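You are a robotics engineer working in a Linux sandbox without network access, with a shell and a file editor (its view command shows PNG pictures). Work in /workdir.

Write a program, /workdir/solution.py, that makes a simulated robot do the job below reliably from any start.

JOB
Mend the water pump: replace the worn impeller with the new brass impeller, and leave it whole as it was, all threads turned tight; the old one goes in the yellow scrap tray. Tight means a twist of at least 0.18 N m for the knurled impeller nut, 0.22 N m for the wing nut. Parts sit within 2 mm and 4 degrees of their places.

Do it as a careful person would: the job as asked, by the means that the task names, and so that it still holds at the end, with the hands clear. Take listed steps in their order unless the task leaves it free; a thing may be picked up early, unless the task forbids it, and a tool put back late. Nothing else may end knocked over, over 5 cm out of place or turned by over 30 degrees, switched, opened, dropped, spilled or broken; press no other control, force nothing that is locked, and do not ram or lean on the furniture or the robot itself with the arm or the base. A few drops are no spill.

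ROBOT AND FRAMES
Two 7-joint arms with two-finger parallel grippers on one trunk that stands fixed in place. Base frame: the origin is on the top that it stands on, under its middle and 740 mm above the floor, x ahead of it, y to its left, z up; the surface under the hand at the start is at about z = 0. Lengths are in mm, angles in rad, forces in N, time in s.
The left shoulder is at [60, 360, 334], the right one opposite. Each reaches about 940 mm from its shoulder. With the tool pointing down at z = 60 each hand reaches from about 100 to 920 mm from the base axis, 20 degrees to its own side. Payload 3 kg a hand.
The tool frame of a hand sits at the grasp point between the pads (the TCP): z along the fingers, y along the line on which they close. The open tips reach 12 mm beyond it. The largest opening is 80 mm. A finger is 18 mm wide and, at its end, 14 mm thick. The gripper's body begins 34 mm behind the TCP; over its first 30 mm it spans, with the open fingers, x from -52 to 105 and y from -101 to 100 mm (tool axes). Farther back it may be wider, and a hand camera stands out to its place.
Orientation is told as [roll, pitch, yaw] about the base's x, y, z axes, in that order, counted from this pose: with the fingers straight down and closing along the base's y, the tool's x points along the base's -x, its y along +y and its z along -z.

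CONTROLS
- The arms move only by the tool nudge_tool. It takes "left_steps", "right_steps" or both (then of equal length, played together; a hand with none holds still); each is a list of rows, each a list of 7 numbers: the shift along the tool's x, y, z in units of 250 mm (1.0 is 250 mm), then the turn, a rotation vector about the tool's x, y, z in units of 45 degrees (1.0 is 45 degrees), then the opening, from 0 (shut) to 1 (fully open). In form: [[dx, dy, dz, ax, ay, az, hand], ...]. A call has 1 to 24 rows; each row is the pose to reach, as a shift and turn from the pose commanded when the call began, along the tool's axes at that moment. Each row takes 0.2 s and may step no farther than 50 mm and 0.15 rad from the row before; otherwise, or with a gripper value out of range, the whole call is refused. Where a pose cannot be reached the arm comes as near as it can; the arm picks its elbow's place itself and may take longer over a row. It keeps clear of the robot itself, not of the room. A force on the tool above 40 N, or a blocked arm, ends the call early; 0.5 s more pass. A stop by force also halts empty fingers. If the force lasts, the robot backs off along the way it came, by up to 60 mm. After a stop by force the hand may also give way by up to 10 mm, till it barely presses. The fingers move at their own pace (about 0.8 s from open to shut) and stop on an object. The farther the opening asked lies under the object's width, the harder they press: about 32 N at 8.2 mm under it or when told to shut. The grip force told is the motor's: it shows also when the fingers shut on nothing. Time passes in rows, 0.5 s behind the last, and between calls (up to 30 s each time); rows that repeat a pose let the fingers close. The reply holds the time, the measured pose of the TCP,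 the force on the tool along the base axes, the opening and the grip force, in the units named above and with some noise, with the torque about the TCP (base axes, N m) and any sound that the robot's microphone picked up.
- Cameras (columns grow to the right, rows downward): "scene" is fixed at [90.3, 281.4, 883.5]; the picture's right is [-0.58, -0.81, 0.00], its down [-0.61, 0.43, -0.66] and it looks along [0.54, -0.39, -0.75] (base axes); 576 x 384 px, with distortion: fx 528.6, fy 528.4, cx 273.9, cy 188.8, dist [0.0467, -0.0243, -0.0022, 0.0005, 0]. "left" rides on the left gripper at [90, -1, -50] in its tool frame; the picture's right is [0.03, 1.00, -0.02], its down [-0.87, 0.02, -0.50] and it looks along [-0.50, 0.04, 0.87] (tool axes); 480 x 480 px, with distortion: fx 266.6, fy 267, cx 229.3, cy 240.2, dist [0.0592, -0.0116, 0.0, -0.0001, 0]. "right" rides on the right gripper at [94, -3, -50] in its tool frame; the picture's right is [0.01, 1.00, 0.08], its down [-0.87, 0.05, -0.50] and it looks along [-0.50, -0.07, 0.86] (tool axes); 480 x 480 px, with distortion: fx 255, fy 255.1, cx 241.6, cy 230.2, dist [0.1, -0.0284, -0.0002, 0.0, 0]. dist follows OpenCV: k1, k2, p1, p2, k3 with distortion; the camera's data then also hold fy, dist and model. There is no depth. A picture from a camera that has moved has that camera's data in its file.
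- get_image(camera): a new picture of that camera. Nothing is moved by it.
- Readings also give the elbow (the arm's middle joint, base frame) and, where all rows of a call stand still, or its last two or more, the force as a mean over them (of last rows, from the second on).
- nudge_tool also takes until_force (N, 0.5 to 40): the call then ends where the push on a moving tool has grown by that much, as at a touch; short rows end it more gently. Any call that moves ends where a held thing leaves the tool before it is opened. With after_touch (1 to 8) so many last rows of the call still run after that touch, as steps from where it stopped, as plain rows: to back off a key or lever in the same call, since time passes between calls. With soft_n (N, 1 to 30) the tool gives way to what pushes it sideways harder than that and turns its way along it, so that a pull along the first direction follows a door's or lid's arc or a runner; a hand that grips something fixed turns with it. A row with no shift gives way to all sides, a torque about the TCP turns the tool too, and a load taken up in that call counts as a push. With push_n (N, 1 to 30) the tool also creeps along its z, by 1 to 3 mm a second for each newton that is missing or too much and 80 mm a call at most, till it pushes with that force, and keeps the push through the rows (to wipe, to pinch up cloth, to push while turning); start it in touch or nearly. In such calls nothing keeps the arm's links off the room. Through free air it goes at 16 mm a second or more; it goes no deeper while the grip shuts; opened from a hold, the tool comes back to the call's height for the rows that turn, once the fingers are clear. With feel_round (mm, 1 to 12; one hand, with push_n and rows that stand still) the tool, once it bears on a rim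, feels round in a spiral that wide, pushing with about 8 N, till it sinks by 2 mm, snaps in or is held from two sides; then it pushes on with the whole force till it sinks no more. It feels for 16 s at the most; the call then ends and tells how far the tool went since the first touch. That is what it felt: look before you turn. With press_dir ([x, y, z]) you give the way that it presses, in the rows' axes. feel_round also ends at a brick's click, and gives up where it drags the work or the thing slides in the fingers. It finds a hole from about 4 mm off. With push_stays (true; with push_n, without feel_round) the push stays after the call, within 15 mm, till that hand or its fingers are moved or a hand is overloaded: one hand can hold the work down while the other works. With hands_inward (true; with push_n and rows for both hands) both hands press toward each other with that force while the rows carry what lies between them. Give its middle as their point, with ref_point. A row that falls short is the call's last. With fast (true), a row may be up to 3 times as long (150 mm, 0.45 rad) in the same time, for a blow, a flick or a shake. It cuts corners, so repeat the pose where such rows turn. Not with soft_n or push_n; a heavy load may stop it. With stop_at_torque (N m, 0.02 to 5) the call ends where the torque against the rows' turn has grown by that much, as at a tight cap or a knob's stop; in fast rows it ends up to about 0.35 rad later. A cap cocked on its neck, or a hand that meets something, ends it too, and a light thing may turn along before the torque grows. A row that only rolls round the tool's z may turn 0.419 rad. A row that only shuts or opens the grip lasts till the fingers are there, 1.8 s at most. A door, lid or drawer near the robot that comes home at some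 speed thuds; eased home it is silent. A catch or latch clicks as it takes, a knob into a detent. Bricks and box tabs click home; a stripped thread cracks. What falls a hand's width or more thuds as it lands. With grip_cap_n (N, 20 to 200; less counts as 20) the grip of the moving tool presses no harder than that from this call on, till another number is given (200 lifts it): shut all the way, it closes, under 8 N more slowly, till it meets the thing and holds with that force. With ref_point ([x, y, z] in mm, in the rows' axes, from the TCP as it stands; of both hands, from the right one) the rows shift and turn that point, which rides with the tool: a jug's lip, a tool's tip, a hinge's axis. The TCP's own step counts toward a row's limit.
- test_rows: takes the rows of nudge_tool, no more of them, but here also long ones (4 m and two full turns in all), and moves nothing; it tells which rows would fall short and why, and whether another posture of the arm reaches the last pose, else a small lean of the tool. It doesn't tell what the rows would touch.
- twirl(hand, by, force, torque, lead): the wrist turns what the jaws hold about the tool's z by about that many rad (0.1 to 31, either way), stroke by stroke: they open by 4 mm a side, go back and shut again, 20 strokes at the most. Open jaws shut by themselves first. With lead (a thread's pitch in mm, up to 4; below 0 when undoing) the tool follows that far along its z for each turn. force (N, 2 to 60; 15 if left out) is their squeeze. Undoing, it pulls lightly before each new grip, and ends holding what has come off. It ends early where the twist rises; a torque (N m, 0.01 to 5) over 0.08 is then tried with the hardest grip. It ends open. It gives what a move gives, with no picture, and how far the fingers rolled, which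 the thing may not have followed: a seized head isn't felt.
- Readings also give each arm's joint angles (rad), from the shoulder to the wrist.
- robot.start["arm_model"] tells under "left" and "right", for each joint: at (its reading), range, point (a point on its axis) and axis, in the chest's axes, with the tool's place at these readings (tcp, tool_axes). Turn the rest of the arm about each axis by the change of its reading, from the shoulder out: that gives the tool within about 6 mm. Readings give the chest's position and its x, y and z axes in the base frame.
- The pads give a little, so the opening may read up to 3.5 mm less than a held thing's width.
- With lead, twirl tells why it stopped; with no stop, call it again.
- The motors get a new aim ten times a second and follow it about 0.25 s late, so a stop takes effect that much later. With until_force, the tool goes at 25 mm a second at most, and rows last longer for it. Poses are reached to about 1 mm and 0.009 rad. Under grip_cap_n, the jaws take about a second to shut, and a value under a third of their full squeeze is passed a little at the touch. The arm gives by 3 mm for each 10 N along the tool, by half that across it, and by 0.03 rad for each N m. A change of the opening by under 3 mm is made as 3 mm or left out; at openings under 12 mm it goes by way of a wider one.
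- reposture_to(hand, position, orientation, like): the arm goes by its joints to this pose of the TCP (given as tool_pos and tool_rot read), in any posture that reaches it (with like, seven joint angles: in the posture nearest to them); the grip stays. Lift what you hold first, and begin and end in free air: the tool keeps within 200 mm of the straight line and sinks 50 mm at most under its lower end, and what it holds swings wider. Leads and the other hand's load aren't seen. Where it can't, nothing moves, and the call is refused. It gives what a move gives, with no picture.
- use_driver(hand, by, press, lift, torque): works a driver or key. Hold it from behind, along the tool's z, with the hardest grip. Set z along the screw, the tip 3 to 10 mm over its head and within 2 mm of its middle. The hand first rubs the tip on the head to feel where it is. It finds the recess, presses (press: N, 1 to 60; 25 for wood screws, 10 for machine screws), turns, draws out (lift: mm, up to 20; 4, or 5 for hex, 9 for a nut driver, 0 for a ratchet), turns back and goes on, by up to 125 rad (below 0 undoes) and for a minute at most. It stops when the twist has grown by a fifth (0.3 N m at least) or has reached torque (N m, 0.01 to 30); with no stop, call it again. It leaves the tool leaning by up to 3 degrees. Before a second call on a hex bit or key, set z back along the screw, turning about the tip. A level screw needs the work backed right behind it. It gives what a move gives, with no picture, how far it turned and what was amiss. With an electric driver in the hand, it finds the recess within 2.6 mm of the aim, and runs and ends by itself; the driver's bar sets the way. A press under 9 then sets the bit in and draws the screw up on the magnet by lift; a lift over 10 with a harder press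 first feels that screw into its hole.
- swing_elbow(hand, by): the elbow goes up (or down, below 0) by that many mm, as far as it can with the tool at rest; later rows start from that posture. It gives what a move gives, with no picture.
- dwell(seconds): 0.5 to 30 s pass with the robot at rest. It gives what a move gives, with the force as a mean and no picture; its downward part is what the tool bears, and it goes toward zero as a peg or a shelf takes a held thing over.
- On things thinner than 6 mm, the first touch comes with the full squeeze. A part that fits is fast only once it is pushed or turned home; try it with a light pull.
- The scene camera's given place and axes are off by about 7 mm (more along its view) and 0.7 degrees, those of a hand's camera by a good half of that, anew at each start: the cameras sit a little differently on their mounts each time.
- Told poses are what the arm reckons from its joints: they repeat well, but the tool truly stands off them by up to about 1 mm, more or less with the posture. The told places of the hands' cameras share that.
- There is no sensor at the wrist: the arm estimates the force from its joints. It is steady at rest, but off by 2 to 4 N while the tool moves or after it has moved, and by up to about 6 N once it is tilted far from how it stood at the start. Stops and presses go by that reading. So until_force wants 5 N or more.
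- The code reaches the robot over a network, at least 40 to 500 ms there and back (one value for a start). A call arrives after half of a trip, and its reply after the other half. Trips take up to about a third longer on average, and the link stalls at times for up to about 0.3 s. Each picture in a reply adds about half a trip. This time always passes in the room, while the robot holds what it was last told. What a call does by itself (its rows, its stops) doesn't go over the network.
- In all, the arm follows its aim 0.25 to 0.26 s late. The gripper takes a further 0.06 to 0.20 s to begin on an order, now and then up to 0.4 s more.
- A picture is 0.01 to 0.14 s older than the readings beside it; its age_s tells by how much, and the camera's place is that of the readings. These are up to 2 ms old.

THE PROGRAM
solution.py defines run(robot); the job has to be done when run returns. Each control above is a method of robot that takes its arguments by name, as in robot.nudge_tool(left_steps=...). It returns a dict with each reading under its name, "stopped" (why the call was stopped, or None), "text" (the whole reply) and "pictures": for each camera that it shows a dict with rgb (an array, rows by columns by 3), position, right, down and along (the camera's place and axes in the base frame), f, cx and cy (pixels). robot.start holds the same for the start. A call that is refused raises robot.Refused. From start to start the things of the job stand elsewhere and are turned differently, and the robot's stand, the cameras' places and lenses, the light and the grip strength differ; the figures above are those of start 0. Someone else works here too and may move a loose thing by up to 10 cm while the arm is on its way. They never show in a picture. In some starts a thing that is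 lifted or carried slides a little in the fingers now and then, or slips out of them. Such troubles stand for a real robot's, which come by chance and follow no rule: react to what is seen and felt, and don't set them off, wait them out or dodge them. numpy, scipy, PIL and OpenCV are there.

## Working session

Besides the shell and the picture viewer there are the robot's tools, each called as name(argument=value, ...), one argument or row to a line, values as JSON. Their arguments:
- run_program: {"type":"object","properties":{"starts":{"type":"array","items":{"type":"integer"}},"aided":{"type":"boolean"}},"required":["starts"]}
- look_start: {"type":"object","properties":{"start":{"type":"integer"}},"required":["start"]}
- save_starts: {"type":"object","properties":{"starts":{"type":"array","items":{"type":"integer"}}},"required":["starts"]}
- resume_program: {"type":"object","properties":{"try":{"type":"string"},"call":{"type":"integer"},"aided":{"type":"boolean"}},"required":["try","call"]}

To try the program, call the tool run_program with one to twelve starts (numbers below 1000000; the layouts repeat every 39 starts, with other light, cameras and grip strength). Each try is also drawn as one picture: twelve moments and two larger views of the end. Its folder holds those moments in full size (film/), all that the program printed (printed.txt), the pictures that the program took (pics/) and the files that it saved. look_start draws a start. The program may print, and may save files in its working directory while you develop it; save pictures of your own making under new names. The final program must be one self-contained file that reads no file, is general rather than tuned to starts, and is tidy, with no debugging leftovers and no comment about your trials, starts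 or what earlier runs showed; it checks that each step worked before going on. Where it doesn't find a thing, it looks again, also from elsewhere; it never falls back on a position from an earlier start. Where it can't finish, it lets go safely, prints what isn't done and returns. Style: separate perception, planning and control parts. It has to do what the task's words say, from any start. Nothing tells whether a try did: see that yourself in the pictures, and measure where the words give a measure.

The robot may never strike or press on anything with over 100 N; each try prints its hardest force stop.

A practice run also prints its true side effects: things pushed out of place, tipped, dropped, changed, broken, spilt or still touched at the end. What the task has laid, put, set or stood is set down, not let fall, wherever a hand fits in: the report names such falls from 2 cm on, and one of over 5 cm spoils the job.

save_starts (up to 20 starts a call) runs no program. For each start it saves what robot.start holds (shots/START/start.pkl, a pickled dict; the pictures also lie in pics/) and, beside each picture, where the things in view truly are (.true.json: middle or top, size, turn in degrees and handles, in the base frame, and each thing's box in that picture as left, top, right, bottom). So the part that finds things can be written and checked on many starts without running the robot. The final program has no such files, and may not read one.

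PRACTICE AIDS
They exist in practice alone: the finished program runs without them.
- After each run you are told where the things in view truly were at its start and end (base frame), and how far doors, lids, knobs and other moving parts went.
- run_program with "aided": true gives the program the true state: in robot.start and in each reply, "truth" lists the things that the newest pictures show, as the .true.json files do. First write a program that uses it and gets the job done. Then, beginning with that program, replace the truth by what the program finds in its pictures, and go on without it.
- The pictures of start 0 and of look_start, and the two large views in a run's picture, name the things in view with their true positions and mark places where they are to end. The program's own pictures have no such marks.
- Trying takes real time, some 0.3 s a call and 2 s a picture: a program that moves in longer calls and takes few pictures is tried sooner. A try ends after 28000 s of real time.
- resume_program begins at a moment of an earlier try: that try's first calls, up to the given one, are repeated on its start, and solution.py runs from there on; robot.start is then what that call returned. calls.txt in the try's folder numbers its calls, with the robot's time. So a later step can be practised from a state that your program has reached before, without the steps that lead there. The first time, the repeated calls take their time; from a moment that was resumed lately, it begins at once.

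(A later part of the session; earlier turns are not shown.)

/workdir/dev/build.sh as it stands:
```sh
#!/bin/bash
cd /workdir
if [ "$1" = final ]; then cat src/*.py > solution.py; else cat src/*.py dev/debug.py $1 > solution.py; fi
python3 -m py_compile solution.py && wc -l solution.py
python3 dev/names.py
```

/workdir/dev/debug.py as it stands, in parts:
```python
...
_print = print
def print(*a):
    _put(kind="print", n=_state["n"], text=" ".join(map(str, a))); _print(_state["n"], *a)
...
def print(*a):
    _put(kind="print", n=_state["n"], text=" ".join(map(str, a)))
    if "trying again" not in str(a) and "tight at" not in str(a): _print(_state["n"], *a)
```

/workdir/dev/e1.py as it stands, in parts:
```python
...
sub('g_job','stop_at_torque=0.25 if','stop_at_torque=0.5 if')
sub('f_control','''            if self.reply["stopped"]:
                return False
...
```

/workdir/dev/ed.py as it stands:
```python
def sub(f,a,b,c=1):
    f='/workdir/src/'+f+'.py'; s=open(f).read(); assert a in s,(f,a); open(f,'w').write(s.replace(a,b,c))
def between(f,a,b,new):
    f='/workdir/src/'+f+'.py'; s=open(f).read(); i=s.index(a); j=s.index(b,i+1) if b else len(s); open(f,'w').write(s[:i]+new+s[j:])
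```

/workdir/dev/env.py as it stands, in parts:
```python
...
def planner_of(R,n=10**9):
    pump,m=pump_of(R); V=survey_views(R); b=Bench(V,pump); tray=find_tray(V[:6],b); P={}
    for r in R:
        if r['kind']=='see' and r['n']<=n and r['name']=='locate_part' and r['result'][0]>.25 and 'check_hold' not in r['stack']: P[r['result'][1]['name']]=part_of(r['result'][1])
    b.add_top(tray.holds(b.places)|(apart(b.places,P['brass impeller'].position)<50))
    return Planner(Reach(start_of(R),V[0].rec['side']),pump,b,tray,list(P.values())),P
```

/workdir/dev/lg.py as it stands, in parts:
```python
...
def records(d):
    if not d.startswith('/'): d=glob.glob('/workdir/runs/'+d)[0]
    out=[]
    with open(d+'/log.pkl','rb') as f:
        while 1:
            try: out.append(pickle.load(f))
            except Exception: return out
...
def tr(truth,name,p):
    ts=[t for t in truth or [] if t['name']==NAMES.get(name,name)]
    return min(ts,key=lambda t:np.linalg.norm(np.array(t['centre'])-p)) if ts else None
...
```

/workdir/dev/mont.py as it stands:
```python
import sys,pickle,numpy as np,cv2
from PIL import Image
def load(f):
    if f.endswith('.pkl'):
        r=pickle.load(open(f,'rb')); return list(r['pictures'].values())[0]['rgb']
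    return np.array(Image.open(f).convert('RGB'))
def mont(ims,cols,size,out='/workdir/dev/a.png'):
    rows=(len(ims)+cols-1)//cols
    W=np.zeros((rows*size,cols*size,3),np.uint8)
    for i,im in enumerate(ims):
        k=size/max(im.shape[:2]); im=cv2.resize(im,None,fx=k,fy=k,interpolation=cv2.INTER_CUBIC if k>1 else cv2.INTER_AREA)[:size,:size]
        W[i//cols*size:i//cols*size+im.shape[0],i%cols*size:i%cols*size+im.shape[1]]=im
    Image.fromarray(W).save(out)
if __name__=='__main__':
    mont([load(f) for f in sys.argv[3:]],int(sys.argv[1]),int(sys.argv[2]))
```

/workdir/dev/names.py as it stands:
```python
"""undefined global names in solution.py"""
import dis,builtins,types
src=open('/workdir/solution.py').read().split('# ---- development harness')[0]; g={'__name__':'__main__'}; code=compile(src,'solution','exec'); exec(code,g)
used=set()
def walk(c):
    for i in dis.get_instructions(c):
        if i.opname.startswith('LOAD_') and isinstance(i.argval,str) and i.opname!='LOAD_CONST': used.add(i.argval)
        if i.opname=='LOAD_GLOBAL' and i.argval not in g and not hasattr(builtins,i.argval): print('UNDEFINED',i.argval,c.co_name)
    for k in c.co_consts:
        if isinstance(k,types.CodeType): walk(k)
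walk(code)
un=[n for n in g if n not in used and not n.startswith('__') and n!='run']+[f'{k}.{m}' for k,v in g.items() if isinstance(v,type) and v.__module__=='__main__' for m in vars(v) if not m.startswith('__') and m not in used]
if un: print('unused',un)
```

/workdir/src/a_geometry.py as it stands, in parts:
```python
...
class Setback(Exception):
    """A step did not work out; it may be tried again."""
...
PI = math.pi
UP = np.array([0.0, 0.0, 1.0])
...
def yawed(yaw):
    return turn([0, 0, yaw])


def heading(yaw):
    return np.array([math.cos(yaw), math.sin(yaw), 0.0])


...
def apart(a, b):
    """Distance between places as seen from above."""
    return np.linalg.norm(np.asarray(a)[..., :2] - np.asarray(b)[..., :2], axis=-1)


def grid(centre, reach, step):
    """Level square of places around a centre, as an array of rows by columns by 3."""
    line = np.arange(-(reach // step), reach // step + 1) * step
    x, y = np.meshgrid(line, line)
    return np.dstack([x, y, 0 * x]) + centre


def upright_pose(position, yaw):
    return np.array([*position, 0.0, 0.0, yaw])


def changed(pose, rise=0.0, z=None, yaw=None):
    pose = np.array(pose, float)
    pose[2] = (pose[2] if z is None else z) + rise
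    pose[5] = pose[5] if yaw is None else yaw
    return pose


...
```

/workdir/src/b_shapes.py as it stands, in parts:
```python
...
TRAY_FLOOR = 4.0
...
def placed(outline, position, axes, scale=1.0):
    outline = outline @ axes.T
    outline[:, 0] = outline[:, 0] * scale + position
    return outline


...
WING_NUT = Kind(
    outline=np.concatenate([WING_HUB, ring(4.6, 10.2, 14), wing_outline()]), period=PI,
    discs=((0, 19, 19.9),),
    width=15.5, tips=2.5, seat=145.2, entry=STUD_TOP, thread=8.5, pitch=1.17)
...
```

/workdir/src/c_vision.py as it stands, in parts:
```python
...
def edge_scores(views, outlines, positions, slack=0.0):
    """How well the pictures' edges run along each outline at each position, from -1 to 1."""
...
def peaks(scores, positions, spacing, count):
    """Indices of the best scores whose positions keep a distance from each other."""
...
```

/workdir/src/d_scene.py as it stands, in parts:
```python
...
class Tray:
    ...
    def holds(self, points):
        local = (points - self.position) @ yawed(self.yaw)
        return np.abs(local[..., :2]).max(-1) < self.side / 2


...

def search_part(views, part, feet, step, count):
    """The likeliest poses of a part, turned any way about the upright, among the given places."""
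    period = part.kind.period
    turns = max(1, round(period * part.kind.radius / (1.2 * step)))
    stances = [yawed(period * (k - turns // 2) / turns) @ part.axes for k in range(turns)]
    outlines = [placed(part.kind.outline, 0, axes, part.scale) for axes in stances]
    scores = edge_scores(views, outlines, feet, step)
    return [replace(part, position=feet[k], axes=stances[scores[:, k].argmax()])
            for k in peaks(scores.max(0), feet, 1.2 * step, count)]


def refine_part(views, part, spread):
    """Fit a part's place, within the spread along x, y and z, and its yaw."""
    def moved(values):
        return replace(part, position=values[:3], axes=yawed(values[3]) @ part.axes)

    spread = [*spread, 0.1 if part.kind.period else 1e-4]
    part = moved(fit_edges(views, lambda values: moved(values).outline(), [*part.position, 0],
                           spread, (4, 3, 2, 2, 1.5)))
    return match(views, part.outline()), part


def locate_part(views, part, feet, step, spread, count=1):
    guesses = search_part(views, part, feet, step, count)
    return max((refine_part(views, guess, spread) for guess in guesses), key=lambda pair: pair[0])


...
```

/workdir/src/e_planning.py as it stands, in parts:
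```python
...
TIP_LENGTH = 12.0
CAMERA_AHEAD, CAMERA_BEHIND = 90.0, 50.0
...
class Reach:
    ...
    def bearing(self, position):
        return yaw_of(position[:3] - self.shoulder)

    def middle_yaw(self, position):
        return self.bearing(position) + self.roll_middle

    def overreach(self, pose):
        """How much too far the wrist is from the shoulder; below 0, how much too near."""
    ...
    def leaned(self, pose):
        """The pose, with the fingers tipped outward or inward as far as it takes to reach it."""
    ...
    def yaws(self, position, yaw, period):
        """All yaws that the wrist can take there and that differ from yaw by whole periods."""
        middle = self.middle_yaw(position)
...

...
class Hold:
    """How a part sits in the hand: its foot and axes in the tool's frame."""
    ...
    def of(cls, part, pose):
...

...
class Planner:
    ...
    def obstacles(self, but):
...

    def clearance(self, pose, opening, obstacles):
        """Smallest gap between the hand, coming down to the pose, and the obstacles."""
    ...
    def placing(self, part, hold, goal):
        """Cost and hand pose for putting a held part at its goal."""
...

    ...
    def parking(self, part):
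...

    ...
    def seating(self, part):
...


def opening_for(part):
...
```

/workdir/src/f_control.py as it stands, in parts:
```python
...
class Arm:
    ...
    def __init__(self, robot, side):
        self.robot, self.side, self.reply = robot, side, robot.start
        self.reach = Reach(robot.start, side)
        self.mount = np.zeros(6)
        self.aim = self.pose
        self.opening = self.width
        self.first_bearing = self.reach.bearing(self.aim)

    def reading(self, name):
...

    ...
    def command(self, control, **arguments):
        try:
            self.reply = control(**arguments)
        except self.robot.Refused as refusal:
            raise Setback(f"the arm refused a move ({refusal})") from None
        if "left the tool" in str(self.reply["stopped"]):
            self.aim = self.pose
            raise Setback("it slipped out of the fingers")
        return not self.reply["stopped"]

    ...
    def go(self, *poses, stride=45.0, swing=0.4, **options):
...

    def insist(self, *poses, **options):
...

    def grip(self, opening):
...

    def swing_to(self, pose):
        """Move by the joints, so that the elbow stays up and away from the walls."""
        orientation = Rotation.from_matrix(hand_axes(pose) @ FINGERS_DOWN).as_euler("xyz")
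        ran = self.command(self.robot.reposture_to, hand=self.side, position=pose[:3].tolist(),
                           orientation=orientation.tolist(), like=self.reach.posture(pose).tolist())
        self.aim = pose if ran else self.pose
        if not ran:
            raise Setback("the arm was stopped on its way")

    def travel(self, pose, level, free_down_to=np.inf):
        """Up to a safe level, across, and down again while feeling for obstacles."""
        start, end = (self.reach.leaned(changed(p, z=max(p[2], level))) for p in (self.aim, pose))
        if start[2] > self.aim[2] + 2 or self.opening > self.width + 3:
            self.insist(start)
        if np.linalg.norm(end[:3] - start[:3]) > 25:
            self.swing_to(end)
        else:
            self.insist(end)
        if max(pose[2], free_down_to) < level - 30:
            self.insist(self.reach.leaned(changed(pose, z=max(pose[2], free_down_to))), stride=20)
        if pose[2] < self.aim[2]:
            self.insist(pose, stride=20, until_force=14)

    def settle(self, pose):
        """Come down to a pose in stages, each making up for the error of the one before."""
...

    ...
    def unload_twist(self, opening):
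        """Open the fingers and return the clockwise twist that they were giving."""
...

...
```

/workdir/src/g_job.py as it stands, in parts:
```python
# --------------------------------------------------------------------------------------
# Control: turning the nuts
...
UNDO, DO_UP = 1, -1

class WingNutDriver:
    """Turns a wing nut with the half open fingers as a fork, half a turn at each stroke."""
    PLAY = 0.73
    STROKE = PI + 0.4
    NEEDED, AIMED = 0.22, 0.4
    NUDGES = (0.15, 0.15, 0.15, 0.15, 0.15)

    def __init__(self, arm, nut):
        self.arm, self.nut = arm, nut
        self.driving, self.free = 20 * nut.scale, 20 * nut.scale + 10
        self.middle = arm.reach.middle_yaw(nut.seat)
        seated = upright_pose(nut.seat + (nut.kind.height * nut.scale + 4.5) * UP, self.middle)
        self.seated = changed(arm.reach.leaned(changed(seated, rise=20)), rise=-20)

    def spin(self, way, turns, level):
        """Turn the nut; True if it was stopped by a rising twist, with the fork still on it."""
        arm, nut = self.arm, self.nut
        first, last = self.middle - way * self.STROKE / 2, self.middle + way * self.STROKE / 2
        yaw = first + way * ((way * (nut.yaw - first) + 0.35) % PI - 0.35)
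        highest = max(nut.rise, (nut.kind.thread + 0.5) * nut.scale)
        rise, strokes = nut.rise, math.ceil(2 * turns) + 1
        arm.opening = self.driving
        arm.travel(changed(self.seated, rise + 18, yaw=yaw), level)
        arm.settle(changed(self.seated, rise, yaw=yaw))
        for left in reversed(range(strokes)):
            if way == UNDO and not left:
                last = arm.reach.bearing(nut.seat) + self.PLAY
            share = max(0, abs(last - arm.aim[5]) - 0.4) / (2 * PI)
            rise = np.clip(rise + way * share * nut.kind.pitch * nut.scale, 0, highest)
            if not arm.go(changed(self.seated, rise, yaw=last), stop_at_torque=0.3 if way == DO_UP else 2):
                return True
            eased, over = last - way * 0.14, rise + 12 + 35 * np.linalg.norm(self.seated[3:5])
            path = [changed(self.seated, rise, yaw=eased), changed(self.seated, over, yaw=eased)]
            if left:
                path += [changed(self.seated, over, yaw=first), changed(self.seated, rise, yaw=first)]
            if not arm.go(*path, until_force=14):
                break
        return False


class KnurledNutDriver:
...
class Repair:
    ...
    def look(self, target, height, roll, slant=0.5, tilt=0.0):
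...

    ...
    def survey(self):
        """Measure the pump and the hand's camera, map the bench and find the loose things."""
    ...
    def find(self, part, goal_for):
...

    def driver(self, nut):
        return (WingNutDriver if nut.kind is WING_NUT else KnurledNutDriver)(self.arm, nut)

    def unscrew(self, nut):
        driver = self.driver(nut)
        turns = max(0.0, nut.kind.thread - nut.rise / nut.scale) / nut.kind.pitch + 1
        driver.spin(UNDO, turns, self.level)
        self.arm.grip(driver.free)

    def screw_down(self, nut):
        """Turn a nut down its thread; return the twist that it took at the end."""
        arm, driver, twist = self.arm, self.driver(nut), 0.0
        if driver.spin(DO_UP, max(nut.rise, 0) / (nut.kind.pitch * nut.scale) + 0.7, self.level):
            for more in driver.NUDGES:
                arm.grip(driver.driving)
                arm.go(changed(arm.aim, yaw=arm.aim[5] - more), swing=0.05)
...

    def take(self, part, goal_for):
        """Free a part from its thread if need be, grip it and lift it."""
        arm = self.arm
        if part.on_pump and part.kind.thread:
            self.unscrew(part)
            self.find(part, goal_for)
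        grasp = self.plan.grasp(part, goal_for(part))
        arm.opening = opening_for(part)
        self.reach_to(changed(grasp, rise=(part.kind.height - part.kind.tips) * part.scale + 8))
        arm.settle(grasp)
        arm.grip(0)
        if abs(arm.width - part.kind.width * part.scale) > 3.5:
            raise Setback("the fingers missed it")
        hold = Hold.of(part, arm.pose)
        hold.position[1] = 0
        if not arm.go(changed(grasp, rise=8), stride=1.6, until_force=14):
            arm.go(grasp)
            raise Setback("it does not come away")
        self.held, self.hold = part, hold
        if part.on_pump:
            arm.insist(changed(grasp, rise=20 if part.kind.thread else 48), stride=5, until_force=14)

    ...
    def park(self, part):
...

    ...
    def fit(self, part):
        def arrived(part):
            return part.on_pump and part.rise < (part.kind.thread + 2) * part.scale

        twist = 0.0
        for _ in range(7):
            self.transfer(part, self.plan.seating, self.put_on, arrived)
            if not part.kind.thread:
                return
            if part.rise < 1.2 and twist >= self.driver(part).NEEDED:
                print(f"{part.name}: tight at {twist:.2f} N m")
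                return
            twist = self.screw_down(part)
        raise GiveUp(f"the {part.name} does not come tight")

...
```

```bash
cd /workdir/dev; f(){ python3 lg.py $1 $2 $3 | grep -v "PIC\|look/" | sed 's#/command##; s/stopped in row/STOP/' | awk '{ $4="";$5="";$6=""; print }' | cut -c1-150; }; f 025_start36 612 626; echo; f 025_start36 655 684; echo; f 025_start13 596 607
```

```text
612 t1110 screw_down/spin    186.3] 0.002 0.005 -0.792 F[ 1. -1. 1.] Mz0.1 w21.8 g1 nut [735.0, -226.0, 171.0] y-4.0 t0
613 t1114 screw_down/spin    185.5] 0.000 -0.002 2.756 F[ 1. -0. 1.] Mz0.12 w21.8 g0 nut [735.0, -226.0, 171.0] y-4.0 t0
614 t1116 screw_down/spin    185.8] 0.003 0.000 -0.792 F[ 1. -2. 2.] Mz0.07 w22.1 g1 nut [735.0, -226.0, 170.0] y177.0 t0
615 t1120 screw_down/spin    185.1] -0.005 0.000 2.756 F[ 1. -1. 1.] Mz0.17 w21.8 g0 nut [735.0, -226.0, 170.0] y176.0 t0
616 t1122 screw_down/spin    184.8] 0.004 0.002 -0.796 F[-0. -3. 2.] Mz0.14 w22.1 g1 nut [735.0, -226.0, 169.0] y-3.0 t0
617 t1126 screw_down/spin    184.4] -0.006 0.000 2.753 F[1. 0. 2.] Mz0.05 w21.8 g0 nut [735.0, -226.0, 169.0] y-3.0 t0
618 t1130 screw_down/spin    184.1] -0.002 -0.002 -0.790 F[ 0. -1. 1.] Mz0.12 w21.8 g1 nut [735.0, -226.0, 169.0] y175.0 t0
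619 t1133 screw_down/spin    183.6] -0.003 0.002 2.752 F[ 1. -1. 1.] Mz0.12 w21.8 g0 nut [735.0, -226.0, 169.0] y175.0 t0
620 t1136 screw_down/spin    183.7] 0.000 0.003 -0.798 F[ 0. -1. 0.] Mz0.17 w22.1 g0 nut [735.0, -226.0, 168.0] y-4.0 t0
621 t1140 screw_down/spin    183.5] -0.002 0.000 2.758 F[ 2. -0. 1.] Mz0.25 w21.8 g0 nut [735.0, -226.0, 168.0] y-4.0 t0
622 t1142 screw_down/spin    183.2] 0.002 0.002 -0.796 F[ 0. -2. 0.] Mz0.01 w22.1 g1 nut [735.0, -226.0, 167.0] y175.0 t0
623 t1146 screw_down/spin    182.2] 0.002 0.002 2.754 F[ 1. -0. 3.] Mz0.15 w21.8 g0 nut [735.0, -226.0, 167.0] y175.0 t0
624 t1149 screw_down/spin    182.3] 0.002 0.003 -0.792 F[-1. -2. 1.] Mz0.03 w22.1 g1 nut [735.0, -226.0, 167.0] y-4.0 t0
625 t1152 screw_down/spin    182.3] 0.002 0.002 2.752 F[ 2. -1. 1.] Mz-0.11 w21.8 g0 nut [735.0, -226.0, 167.0] y-4.0 t0
626 t1154 screw_down/spin    181.8] 0.002 -0.003 1.922 F[1. 1. 1.] Mz-0.1 w21.8 g0 nut [735.0, -226.0, 167.0] y-34.0 t0 STOP 3 (right hand): the torqu

655 t1195 screw_down/spin    181.5] 0.002 0.002 2.751 F[-0. -0. 2.] Mz-0.01 w21.8 g0 nut [735.0, -226.0, 166.0] y177.0 t0
656 t1198 screw_down/spin    181.1] -0.002 0.000 -0.792 F[ 2. -1. -0.] Mz0.02 w21.9 g1 nut [735.0, -226.0, 165.0] y-3.0 t0
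657 t1202 screw_down/spin    180.7] 0.002 -0.002 2.753 F[0. 0. 2.] Mz0.01 w21.8 g0 nut [735.0, -226.0, 165.0] y-3.0 t0
658 t1206 screw_down/spin    180.4] 0.000 0.002 -0.798 F[-1. -2. 0.] Mz0.06 w22.2 g2 nut [735.0, -226.0, 165.0] y177.0 t0
659 t1210 screw_down/spin    179.5] 0.003 0.000 2.749 F[2. 1. 0.] Mz0.08 w21.8 g0 nut [735.0, -226.0, 165.0] y177.0 t0
660 t1213 screw_down/spin    179.9] -0.002 0.000 -0.796 F[-1. -3. 2.] Mz-0.03 w22.1 g1 nut [735.0, -226.0, 164.0] y-3.0 t0
661 t1216 screw_down/spin    179.3] 0.003 -0.002 2.749 F[2. 0. 2.] Mz0.16 w21.8 g0 nut [735.0, -226.0, 164.0] y-3.0 t0
662 t1219 screw_down/spin    182.6] 0.005 -0.007 0.276 F[ 8. 10. 2.] Mz0.43 w23.5 g5 nut [735.0, -226.0, 164.0] y-115.0 t0 STOP 8 (right hand): the to
663 t1220 screw_down/grip    182.7] 0.005 -0.007 0.268 F[8. 9. 2.] Mz0.36 w20.8 g3
664 t1221 fit/screw_down    183.2] 0.011 -0.016 0.122 F[12. 11. 1.] Mz0.18 w21.8 g6
665 t1223 unload_twist/grip    183.8] 0.009 -0.019 0.120 F[ 4. -1. -0.] Mz0.05 w31.8 g1
666 t1224 screw_down/grip    183.8] 0.014 -0.014 0.121 F[4. 1. 1.] Mz-0.09 w22.4 g2
667 t1226 fit/screw_down    183.5] 0.016 -0.009 -0.019 F[14. 13. 4.] Mz0.38 w22.4 g17
668 t1227 unload_twist/grip    184.5] 0.019 -0.014 -0.016 F[8. 6. 2.] Mz0.09 w31.5 g0
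669 t1228 screw_down/grip    184.7] 0.017 -0.013 -0.019 F[8. 0. 2.] Mz0.17 w23.0 g5
670 t1230 fit/screw_down    187.4] 0.005 -0.009 -0.185 F[11. 5. 12.] Mz0.23 w20.6 g0
671 t1231 unload_twist/grip    187.4] 0.003 -0.009 -0.185 F[2. 2. 1.] Mz0.15 w31.7 g0
672 t1232 screw_down/grip    187.4] 0.003 -0.009 -0.185 F[2. 1. 1.] Mz0.17 w21.6 g0
673 t1234 fit/screw_down    187. ] 0.004 -0.007 -0.333 F[ 7. -2. 13.] Mz0.15 w21.6 g1
674 t1235 unload_twist/grip    187.1] 0.002 -0.007 -0.333 F[ 2. -0. 1.] Mz0.11 w31.5 g0
675 t1237 screw_down/grip    187.2] 0.002 -0.007 -0.333 F[ 2. -0. 1.] Mz0.08 w21.4 g0
676 t1238 fit/screw_down    187.3] 0.003 -0.005 -0.484 F[10. -3. 11.] Mz0.11 w21.1 g0
677 t1240 unload_twist/grip    187.3] 0.003 -0.003 -0.484 F[ 0. -0. 1.] Mz-0.19 w31.5 g0
684 SEE locate_on_seat    0.52 [ 735.1 -224.8 152.6] rise 0.1 err [ 0.1 1.2 -0.4] dyaw 0.3 tilt 0/0
684 PRINT second    at 0.30 N m

596 t1134 screw_down/spin    181.3] 0.002 0.002 2.845 F[-2. 3. -0.] Mz0.04 w22.1 g0 nut [757.0, -151.0, 167.0] y-177.0 t0
597 t1137 screw_down/spin    181.3] 0.005 0.000 -0.660 F[-1. 0. -1.] Mz0.6 w23.7 g20 nut [757.0, -151.0, 166.0] y9.0 t0 STOP 9 (right hand): the torqu
598 t1138 screw_down/grip    181.3] 0.005 0.000 -0.655 F[-0. 0. -2.] Mz0.58 w23.4 g19
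599 t1140 fit/screw_down    181.3] 0.002 -0.002 -0.750 F[ 1. -1. -2.] Mz2.32 w26.9 g31
600 t1141 unload_twist/grip    181.3] 0.002 -0.002 -0.817 F[-0. -0. -2.] Mz0.12 w33.0 g1
607 SEE locate_on_seat    0.50 [ 757.3 -151.9 153.7] rise 0.1 err [ 0.3 -0.9 -1.3] dyaw -0.4 tilt 0/0
607 PRINT second    at 2.20 N m
```

```bash
cd /workdir/dev; cat > torq.py <<'EOF'
from lg import *
for d in sum([sorted(glob.glob('/workdir/runs/'+a)) for a in sys.argv[1:]],[]):
    out=[]; on=False
    for r in records(d):
        if r['kind']=='call' and r['name']=='nudge_tool' and 'screw_down' in r['stack']:
            s=r['side']; rep=r['rep']; p=np.array(rep[s+'_tool_pos']); t=[t for t in rep.get('truth',[]) if 'nut' in t['name']]
            t=min(t,key=lambda t:np.linalg.norm(t['centre']-p)) if t else dict(name='?',yaw=0)
            e='%.2f(%d,F%d)'%(rep[s+'_moment'][2],t['yaw'],np.linalg.norm(rep[s+'_force']))
            if 'spin' in r['stack'] and rep['stopped']: out.append('\n   '+t['name'][:4]+' STOP '+e)
            elif 'spin' not in r['stack']:
                if 'unload_twist' in r['stack']: out.append('/%.2f'%rep[s+'_moment'][2])
                elif 'grip' not in r['stack'] and 'ease' not in r['stack']: out.append(' '+e)
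    print(d[-11:],''.join(out))
EOF
python3 torq.py '025*'
```

```text
025_start11 
   knur STOP -0.02(-91,F0) 0.43(-91,F0)/-0.03
   wing STOP 0.08(119,F1) 0.21(116,F1)/0.19 0.23(108,F1)/0.20 0.33(100,F1)/0.30 0.19(92,F1)/0.17 0.16(74,F1)/0.16
   wing STOP 0.03(23,F1) 1.60(23,F0)/0.08
   wing STOP 0.18(86,F1) 0.38(85,F1)/0.36 0.18(76,F0)/0.14 0.24(68,F0)/0.22 0.21(51,F0)/0.21 0.30(42,F0)/0.30
   wing STOP 0.11(-174,F9) 0.20(-174,F6)/0.19 0.32(-174,F6)/0.04 0.59(-174,F16)/0.16
025_start12 
   knur STOP 0.32(86,F2) 0.47(86,F1)/0.16
   wing STOP 0.92(-159,F9) 2.27(-159,F5)/0.22
   wing STOP 0.03(-12,F2) 0.44(-16,F1)/-0.17
025_start13 
   knur STOP 0.05(96,F0) 0.38(96,F1)/0.03
   wing STOP 0.29(9,F1) 1.60(9,F1)/-0.01
   wing STOP 0.60(9,F1) 2.32(9,F1)/0.12
/025_start2  0.14(80,F2)/0.17 0.45(80,F3)/0.15
   wing STOP 0.14(-27,F2) 0.13(-27,F1)/0.14 0.10(-27,F2)/0.10 0.16(-39,F0)/0.17 0.19(-45,F2)/0.00 0.27(-56,F2)/0.27
   wing STOP 0.33(-56,F14) 0.59(-56,F17)/0.18
   wing STOP 0.16(-78,F1) 0.19(-82,F2)/0.17 0.20(-90,F2)/0.17 0.16(-98,F2)/0.13 -0.03(-113,F2)/-0.04 0.17(-115,F1)/0.09
   wing STOP 0.67(-58,F10) 0.69(-58,F11)/0.16
025_start23 
   knur STOP 0.04(-10,F1) 0.19(-10,F1)/-0.11
   wing STOP -0.05(-92,F1) -0.12(-92,F1)/-0.11 0.52(-94,F1)/-0.04
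   wing STOP -0.18(-83,F1) -0.19(-83,F2)/-0.19 0.74(-86,F1)/-0.10
025_start29 
   knur STOP -0.33(-56,F2) 0.39(-56,F1)/-0.25
   wing STOP 0.38(157,F1) 2.16(156,F3)/0.07
   wing STOP -0.14(61,F1) 0.00(61,F1)/-0.01 0.03(55,F1)/0.03 -0.10(50,F1)/-0.13 0.00(42,F1)/-0.02 -0.03(33,F1)/-0.05
   wing STOP 0.25(175,F1) 0.19(167,F1)/-0.02 0.36(161,F2)/0.07
/025_start3 
025_start32 
025_start34 
   knur STOP 0.08(16,F2) 0.36(16,F3)/-0.04
   wing STOP 0.56(63,F14) 2.34(63,F9)/0.81
   wing STOP -0.11(-13,F17) 0.03(-13,F6)/-0.02 0.06(-13,F2)/-0.05 0.21(-13,F11)/0.00 0.61(-13,F29)/0.04
025_start36 
   knur STOP 0.32(-13,F1) 0.42(-13,F0)/0.10
   wing STOP 0.00(122,F1) 0.20(120,F2)/0.12 -0.15(111,F2)/-0.17 0.28(103,F1)/0.18 -0.02(95,F1)/-0.04 -0.01(82,F1)/-0.01
   wing STOP 0.22(66,F1) 0.97(66,F2)/0.18
   wing STOP -0.10(-34,F1) 0.02(-36,F1)/0.01 0.29(-44,F1)/0.26 0.22(-52,F1)/0.20 0.19(-61,F1)/0.16 0.00(-73,F0)/0.00
   wing STOP 0.43(-115,F13) 0.18(-115,F16)/0.05 0.38(-115,F19)/0.09 0.23(-115,F17)/0.15 0.15(-115,F14)/0.11 0.11(-115,F15)/-0.19
/025_start4 
   knur STOP 0.06(-162,F0) 0.29(-162,F0)/-0.05
   wing STOP 0.00(158,F1) 0.03(158,F1)/0.06 0.78(157,F1)/0.02
   wing STOP -0.04(142,F1) 0.01(142,F1)/0.02 0.94(141,F2)/0.06
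/025_start6 
   knur STOP 0.25(45,F0) 0.63(45,F1)/0.25
   wing STOP 0.15(159,F0) 0.10(158,F1)/-0.01 0.19(149,F1)/0.16 0.15(141,F0)/0.16 0.20(133,F1)/0.06 0.18(124,F1)/0.16
   wing STOP 0.42(-21,F10) 2.50(-21,F4)/0.99
   wing STOP 0.12(8,F1) 1.23(8,F1)/0.24
```

```bash
cd /workdir/dev; cat > slips.py <<'EOF'
from lg import *
for d in sum([sorted(glob.glob('/workdir/runs/'+a)) for a in sys.argv[1:]],[]):
    C=[r for r in records(d) if r['kind']=='call']
    for i,r in enumerate(C):
        if 'left the tool' in str(r['rep'].get('stopped')) and r['held']:
            s=r['side']; p=np.array(r['rep'][s+'_tool_pos']); t=None
            for q in C[i+2:i+16]:
                if q['name']=='get_image' and not t: t=tr(q['rep'].get('truth'),r['held'],p)
            print(d[-11:],r['n'],r['held'],'/'.join(r['stack'][:6]),p,t and (t['centre'],t['tilt']))
EOF
python3 slips.py '018*' '019*' '020*' '025*'; cat > t3.py <<'EOF'
from env import *
R=records('025_start3'); pl,P=planner_of(R); p=P['brass impeller']
ob=pl.obstacles(p); g=pl.seating(p)
for yaw in pl.reach.yaws(p.position,p.yaw,PI/6):
    row=[]
    for pitch in np.arange(-16,17,4)*.04:
        pose=np.array([*p.position+(p.kind.tips*p.scale+12+6*abs(pitch))*UP,*pitch*heading(yaw-PI/2)[:2],yaw])
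        row.append('%4.0f/%3.0f/%4.0f'%(pl.reach.overreach(pose),pl.clearance(pose,opening_for(p),ob),pl.placing(p,Hold.of(p,pose),g)[0]))
    print('%.2f'%(yaw-pl.reach.bearing(p.position)),*row)
EOF
python3 t3.py
```

```text
/018_start8 81 first wing nut set_down/carry/travel [587.6 106.2  49.7] ([598.0, 104.0, 7.0], 0)
/018_start8 99 first wing nut set_down/carry/travel [588.3 105.9  35.5] ([585.0, 85.0, 7.0], 0)
/018_start8 128 first wing nut set_down/carry/travel/swing_to [585.7  91.9 233.4] ([586.0, 88.0, 7.0], 0)
/018_start8 151 first wing nut recover [588.8 107.4 234.4] ([590.0, 106.0, 7.0], 0)
020_start12 281 knurled nut park/set_down/carry/reach_to/travel/swing_to [373.8 -95.4 220.8] ([411.0, -83.0, 3.0], 180)
020_start17 359 knurled nut fit/put_on/carry/reach_to/travel [642.6 484.4 225.1] ([645.0, 483.0, 7.0], 0)
025_start12 335 knurled nut park/take/command [ 615.8 -292.3  189.4] ([615.0, -292.0, 163.0], 0)
-1.37   84/-50/  39   72/-29/  29   61/-18/  19   52/ -1/  10   45/ 18/   0   40/  8/  10   36/ 25/  19   35/ 29/  29   36/ 27/  39
-0.84  141/-24/  40  115/-27/  29   90/ -8/  19   67/  3/  10   45/  2/   0   26/  2/  10   10/  2/  19    0/  3/  29    0/  3/  38
-0.32  177/ 16/  39  143/  4/  29  109/ -6/  19   76/  8/  10   45/ 18/   0   18/  8/  10    0/ -8/  19    0/  0/  29    0/  6/  39
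0.21  181/ 31/  40  146/ 27/  29  111/ 13/  19   77/  8/  10   45/  9/   0   17/  6/  10    0/ -8/  19    0/-27/  29    0/-30/  38
0.73  151/ 28/  39  123/ 16/  29   96/  5/  19   69/ -4/  10   45/-11/   0   24/-15/  10    5/-20/  19    0/-33/  29    0/-50/  39
1.25   97/ 38/  40   82/ 29/  29   68/ 23/  19   56/  8/  10   45/ 14/   0   37/ -5/  10   30/-29/  19   26/-51/  29   23/-71/  38
1.78   36/ 27/  39   35/ 29/  29   36/ 25/  19   40/  8/  10   45/ 18/   0   52/ -1/  10   61/-18/  19   72/-29/  29   84/-50/  39
2.30    0/  3/  40    0/  3/  29   10/  2/  19   26/  2/  10   45/  2/   0   67/  3/  10   90/ -8/  19  115/-27/  29  141/-24/  38
2.82    0/  6/  39    0/  0/  29    0/ -8/  19   18/  8/  10   45/ 18/   0   76/  8/  10  109/ -6/  19  143/  4/  29  177/ 16/  39
```

```bash
cd /workdir/dev; python3 - <<'EOF'
from ed import *
# vision: explicit stances
between('d_scene','def search_part(','def refine_part(','''def spun(axes, period, radius, step):
    """The axes turned about the upright through a period, in steps that move a rim by step."""
    count = max(1, round(period * radius / (1.2 * step)))
    return [yawed(period * (k - count // 2) / count) @ axes for k in range(count)]


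def search_part(views, part, stances, feet, step, count):
    """The likeliest poses of a part among the given axes and places."""
    outlines = [placed(part.kind.outline, 0, axes, part.scale) for axes in stances]
    scores = edge_scores(views, outlines, feet, step)
    return [replace(part, position=feet[k], axes=stances[scores[:, k].argmax()])
            for k in peaks(scores.max(0), feet, 1.2 * step, count)]


''')
between('d_scene','def locate_part(',None,'''def locate_part(views, part, feet, step, spread, count, stances=None):
    stances = stances or spun(part.axes, part.kind.period, part.kind.radius, step)
    guesses = search_part(views, part, stances, feet, step, count)
    return max((refine_part(views, guess, spread) for guess in guesses), key=lambda pair: pair[0])


def locate_on_seat(views, part):
    highest = (part.kind.entry - part.kind.seat) * part.scale
    feet = part.seat + np.arange(-1, highest, 1.0)[:, None] * UP
    return locate_part(views, part, feet, 1.0, (0.5, 0.5, 2), 2)


def locate_on_bench(views, part, centre, reach, tray):
    step = np.clip(part.kind.radius / 10, 2, 4)
    feet = grid(centre, reach, step).reshape(-1, 3)
    feet[tray.holds(feet), 2] += TRAY_FLOOR
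    return locate_part(views, part, feet, step, (3, 3, 0.3), 5 + int(reach // 10))


def locate_in_hand(view, part):
    feet = part.position - np.arange(-3, 14, 0.6)[:, None] * UP
    score, seen = locate_part([view], part, feet, 0.6, (1, 0.5, 2), 3, [part.axes])
    return score, replace(seen, axes=part.axes)


''')
# arm: elbow drift
sub('f_control','''        self.opening = self.width
        self.first''','''        self.opening = self.width
        self.elbow_astray = False
        self.first''')
sub('f_control','''        if "left the tool" in str(self.reply["stopped"]):
''','''        sideways = heading(self.reach.bearing(self.pose) + PI / 2)
        self.elbow_astray |= abs((self.reading("elbow") - self.reach.shoulder) @ sideways) > 70
        if "left the tool" in str(self.reply["stopped"]):
''')
sub('f_control','''        self.aim = pose if ran else self.pose
''','''        self.aim, self.elbow_astray = pose if ran else self.pose, not ran
''')
sub('f_control','if np.linalg.norm(end[:3] - start[:3]) > 25:','if self.elbow_astray or np.linalg.norm(end[:3] - start[:3]) > 25:')
between('g_job','class WingNutDriver:','# ---------','''class WingNutDriver:
    """Turns a wing nut with the half open fingers as a fork, half a turn at each stroke."""
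    PLAY = 0.73
    STROKE = PI + 0.4
    TIGHT = 0.42

    def __init__(self, arm, nut, level):
        self.arm, self.nut, self.level = arm, nut, level
        self.fork, self.free = 20 * nut.scale, 20 * nut.scale + 12
        self.middle = arm.reach.middle_yaw(nut.seat)
        seated = upright_pose(nut.seat + (nut.kind.height * nut.scale + 4.5) * UP, self.middle)
        self.seated = changed(arm.reach.leaned(changed(seated, rise=20)), rise=-20)

    def engage(self, rise, yaw):
        self.arm.opening = self.fork
        self.arm.travel(changed(self.seated, rise + 18, yaw=yaw), self.level)
        self.arm.settle(changed(self.seated, rise, yaw=yaw))

    def spin(self, way, turns):
        """Turn the nut; True if it was stopped by a rising twist, with the fork still on it."""
        arm, nut = self.arm, self.nut
        first, last = self.middle - way * self.STROKE / 2, self.middle + way * self.STROKE / 2
        rise, highest = nut.rise, max(nut.rise, (nut.kind.thread + 0.5) * nut.scale)
        self.engage(rise, first + way * ((way * (nut.yaw - first) + 0.35) % PI - 0.35))
        for left in reversed(range(math.ceil(2 * turns) + 1)):
            if way == UNDO and not left:
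                last = arm.reach.bearing(nut.seat) + self.PLAY
            share = max(0, abs(last - arm.aim[5]) - 0.4) / (2 * PI)
            rise = np.clip(rise + way * share * nut.kind.pitch * nut.scale, 0, highest)
            swing, limit = (0.4, 1.6) if way == UNDO else (0.4 if rise > 0.3 else 0.1, 0.5)
            if not arm.go(changed(self.seated, rise, yaw=last), swing=swing, stop_at_torque=limit):
                return True
            eased, over = last - way * 0.14, rise + 12 + 35 * np.linalg.norm(self.seated[3:5])
            way_back = [changed(self.seated, height, yaw=yaw)
                        for height, yaw in ((rise, eased), (over, eased), (over, first), (rise, first))]
            anew = arm.elbow_astray
            if not arm.go(*way_back[:2 if anew or not left else 4], until_force=14):
                break
            if anew and left:
                self.engage(rise, first)
        return False

    def tighten(self):
        """Wind the nut home in small steps; return the twist that it took."""
        arm = self.arm
        slack = arm.reading("moment")[2]
        for _ in range(9):
            pose = changed(self.seated, z=min(arm.aim[2], self.seated[2] + 1), yaw=arm.aim[5] - 0.05)
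            if not arm.go(pose) or arm.reading("moment")[2] - min(slack, 0.2) > self.TIGHT + 0.25:
                break
        return arm.unload_twist(self.free)


class KnurledNutDriver:
    """Turns the knurled nut by gripping it, stroke by stroke."""
    STROKE = 4.5
    TIGHT = 0.24

    def __init__(self, arm, nut, level):
        self.arm, self.nut, self.level = arm, nut, level
        self.free = nut.kind.width * nut.scale + 10
        self.middle = arm.reach.middle_yaw(nut.seat)
        self.seated = upright_pose(nut.seat + (nut.kind.tips * nut.scale + TIP_LENGTH) * UP, self.middle)

    def engage(self, rise, yaw):
        self.arm.opening = self.free
        self.arm.travel(changed(self.seated, rise + 22, yaw=yaw), self.level)
        self.arm.settle(changed(self.seated, rise, yaw=yaw))

    def spin(self, way, turns):
        """Turn the nut; True if it was stopped by a rising twist or has had all its turns."""
        arm, nut = self.arm, self.nut
        first, last = self.middle - way * self.STROKE / 2, self.middle + way * self.STROKE / 2
        rise, highest = nut.rise, max(nut.rise, nut.kind.thread * nut.scale)
        share = self.STROKE / (2 * PI)
        self.engage(rise, first)
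        for left in reversed(range(math.ceil(turns / share))):
            rise = np.clip(rise + way * share * nut.kind.pitch * nut.scale, 0, highest)
            arm.grip(0)
            if arm.width < 0.8 * nut.kind.width * nut.scale:
                raise Setback("the fingers missed it")
            if not arm.go(changed(self.seated, rise, yaw=last), stop_at_torque=1.6 if way == UNDO else 0.5):
                break
            arm.grip(self.free)
            if left and arm.elbow_astray:
                self.engage(rise, first)
            elif left:
                arm.insist(changed(self.seated, rise, yaw=first))
        return True

    def tighten(self):
        """Twist the nut with a fresh grip till it has twice held firm; return the last twist."""
        arm, twists = self.arm, [0.0]
        for more in (0.15, 0.2, 0.33, 0.1, 0.2, 0.15, 0.25):
            arm.grip(0)
            arm.go(changed(arm.aim, yaw=arm.aim[5] - more), swing=0.05)
            twist = arm.unload_twist(self.free)
            if min(twist, max(twists)) >= self.TIGHT:
                return twist
            twists.append(twist)
            if arm.aim[5] < self.middle - self.STROKE / 2:
                arm.insist(changed(arm.aim, yaw=arm.aim[5] + PI / 2))
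        return 0.0


''')
between('g_job','    def driver(self','    def take(self','''    def driver(self, nut):
        return (WingNutDriver if nut.kind is WING_NUT else KnurledNutDriver)(self.arm, nut, self.level)

    def unscrew(self, nut):
        driver = self.driver(nut)
        driver.spin(UNDO, max(0.0, nut.kind.thread - nut.rise / nut.scale) / nut.kind.pitch + 1)
        self.arm.grip(driver.free)

    def screw_down(self, nut):
        """Turn a nut down its thread; return the twist that it took at the end."""
        driver = self.driver(nut)
        home = driver.spin(DO_UP, max(nut.rise, 0) / (nut.kind.pitch * nut.scale) + 0.7)
        return driver.tighten() if home else 0.0

''')
sub('g_job','self.driver(part).NEEDED','self.driver(part).TIGHT')
EOF
cat > x_drop.py <<'EOF'

def _exp(self):
    rng=np.random.default_rng(int(abs(self.robot.start['left_tool_pos'][0])*10))
    self.survey(); arm=self.arm
    for part in (*self.wing_nuts,self.cover,self.nut):
        if part is self.cover:
            self.park(part); continue
        self.find(part,self.plan.parking); self.take(part,self.plan.parking)
        spot=self.plan.parking(part).position
        if part is self.wing_nuts[0]:
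            p=upright_pose(spot+self.level*UP,arm.reach.middle_yaw(spot)); p[3:5]=rng.normal(size=2)*.35
            arm.travel(p,self.level)
        else:
            p=changed(arm.aim,z=self.level+rng.uniform(-15,15)); p[:2]+=rng.normal(size=2)*4
            arm.go(arm.reach.leaned(p))
        there=arm.aim[:3]*[1,1,0]+self.plan.bench.z*UP
        try: arm.grip(arm.width+8)
        except Setback: pass
        arm.grip(80); self.held=self.hold=None
        for roll in (-2.2,-.75,.75,2.2):
            def dropped(): return self.look(there,self.level+CAMERA_BEHIND+30,roll,0.42)
            dropped()
        ts=[t for t in arm.robot.get_image(camera='scene')['truth']+arm.reply['truth'] if part.name[-7:] in t['name'] or ('knurled' in part.name and 'knurled' in t['name'])]
        ts=[t for t in ts if all(apart(t['centre'],o.position)>12 or abs(t['centre'][2]-o.position[2])>25 for o in self.wing_nuts if o is not part)]
        if ts:
            t=ts[0]; part.position=np.array([*t['centre'][:2],t['foot_top_z'][0]])
            _print(part.name[:6],((part.position-self.plan.pump.position)@yawed(self.plan.pump.yaw)/part.scale).round(),'off',apart(there,part.position).round(),t['tilt'],'%.1f'%((t['centre'][2]-t['foot_top_z'][0])/part.scale))
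        else: _print(part.name,'lost'); part.position=there
Repair.run=_exp
EOF
./build.sh dev/x_drop.py
```

```text
1515 solution.py
```

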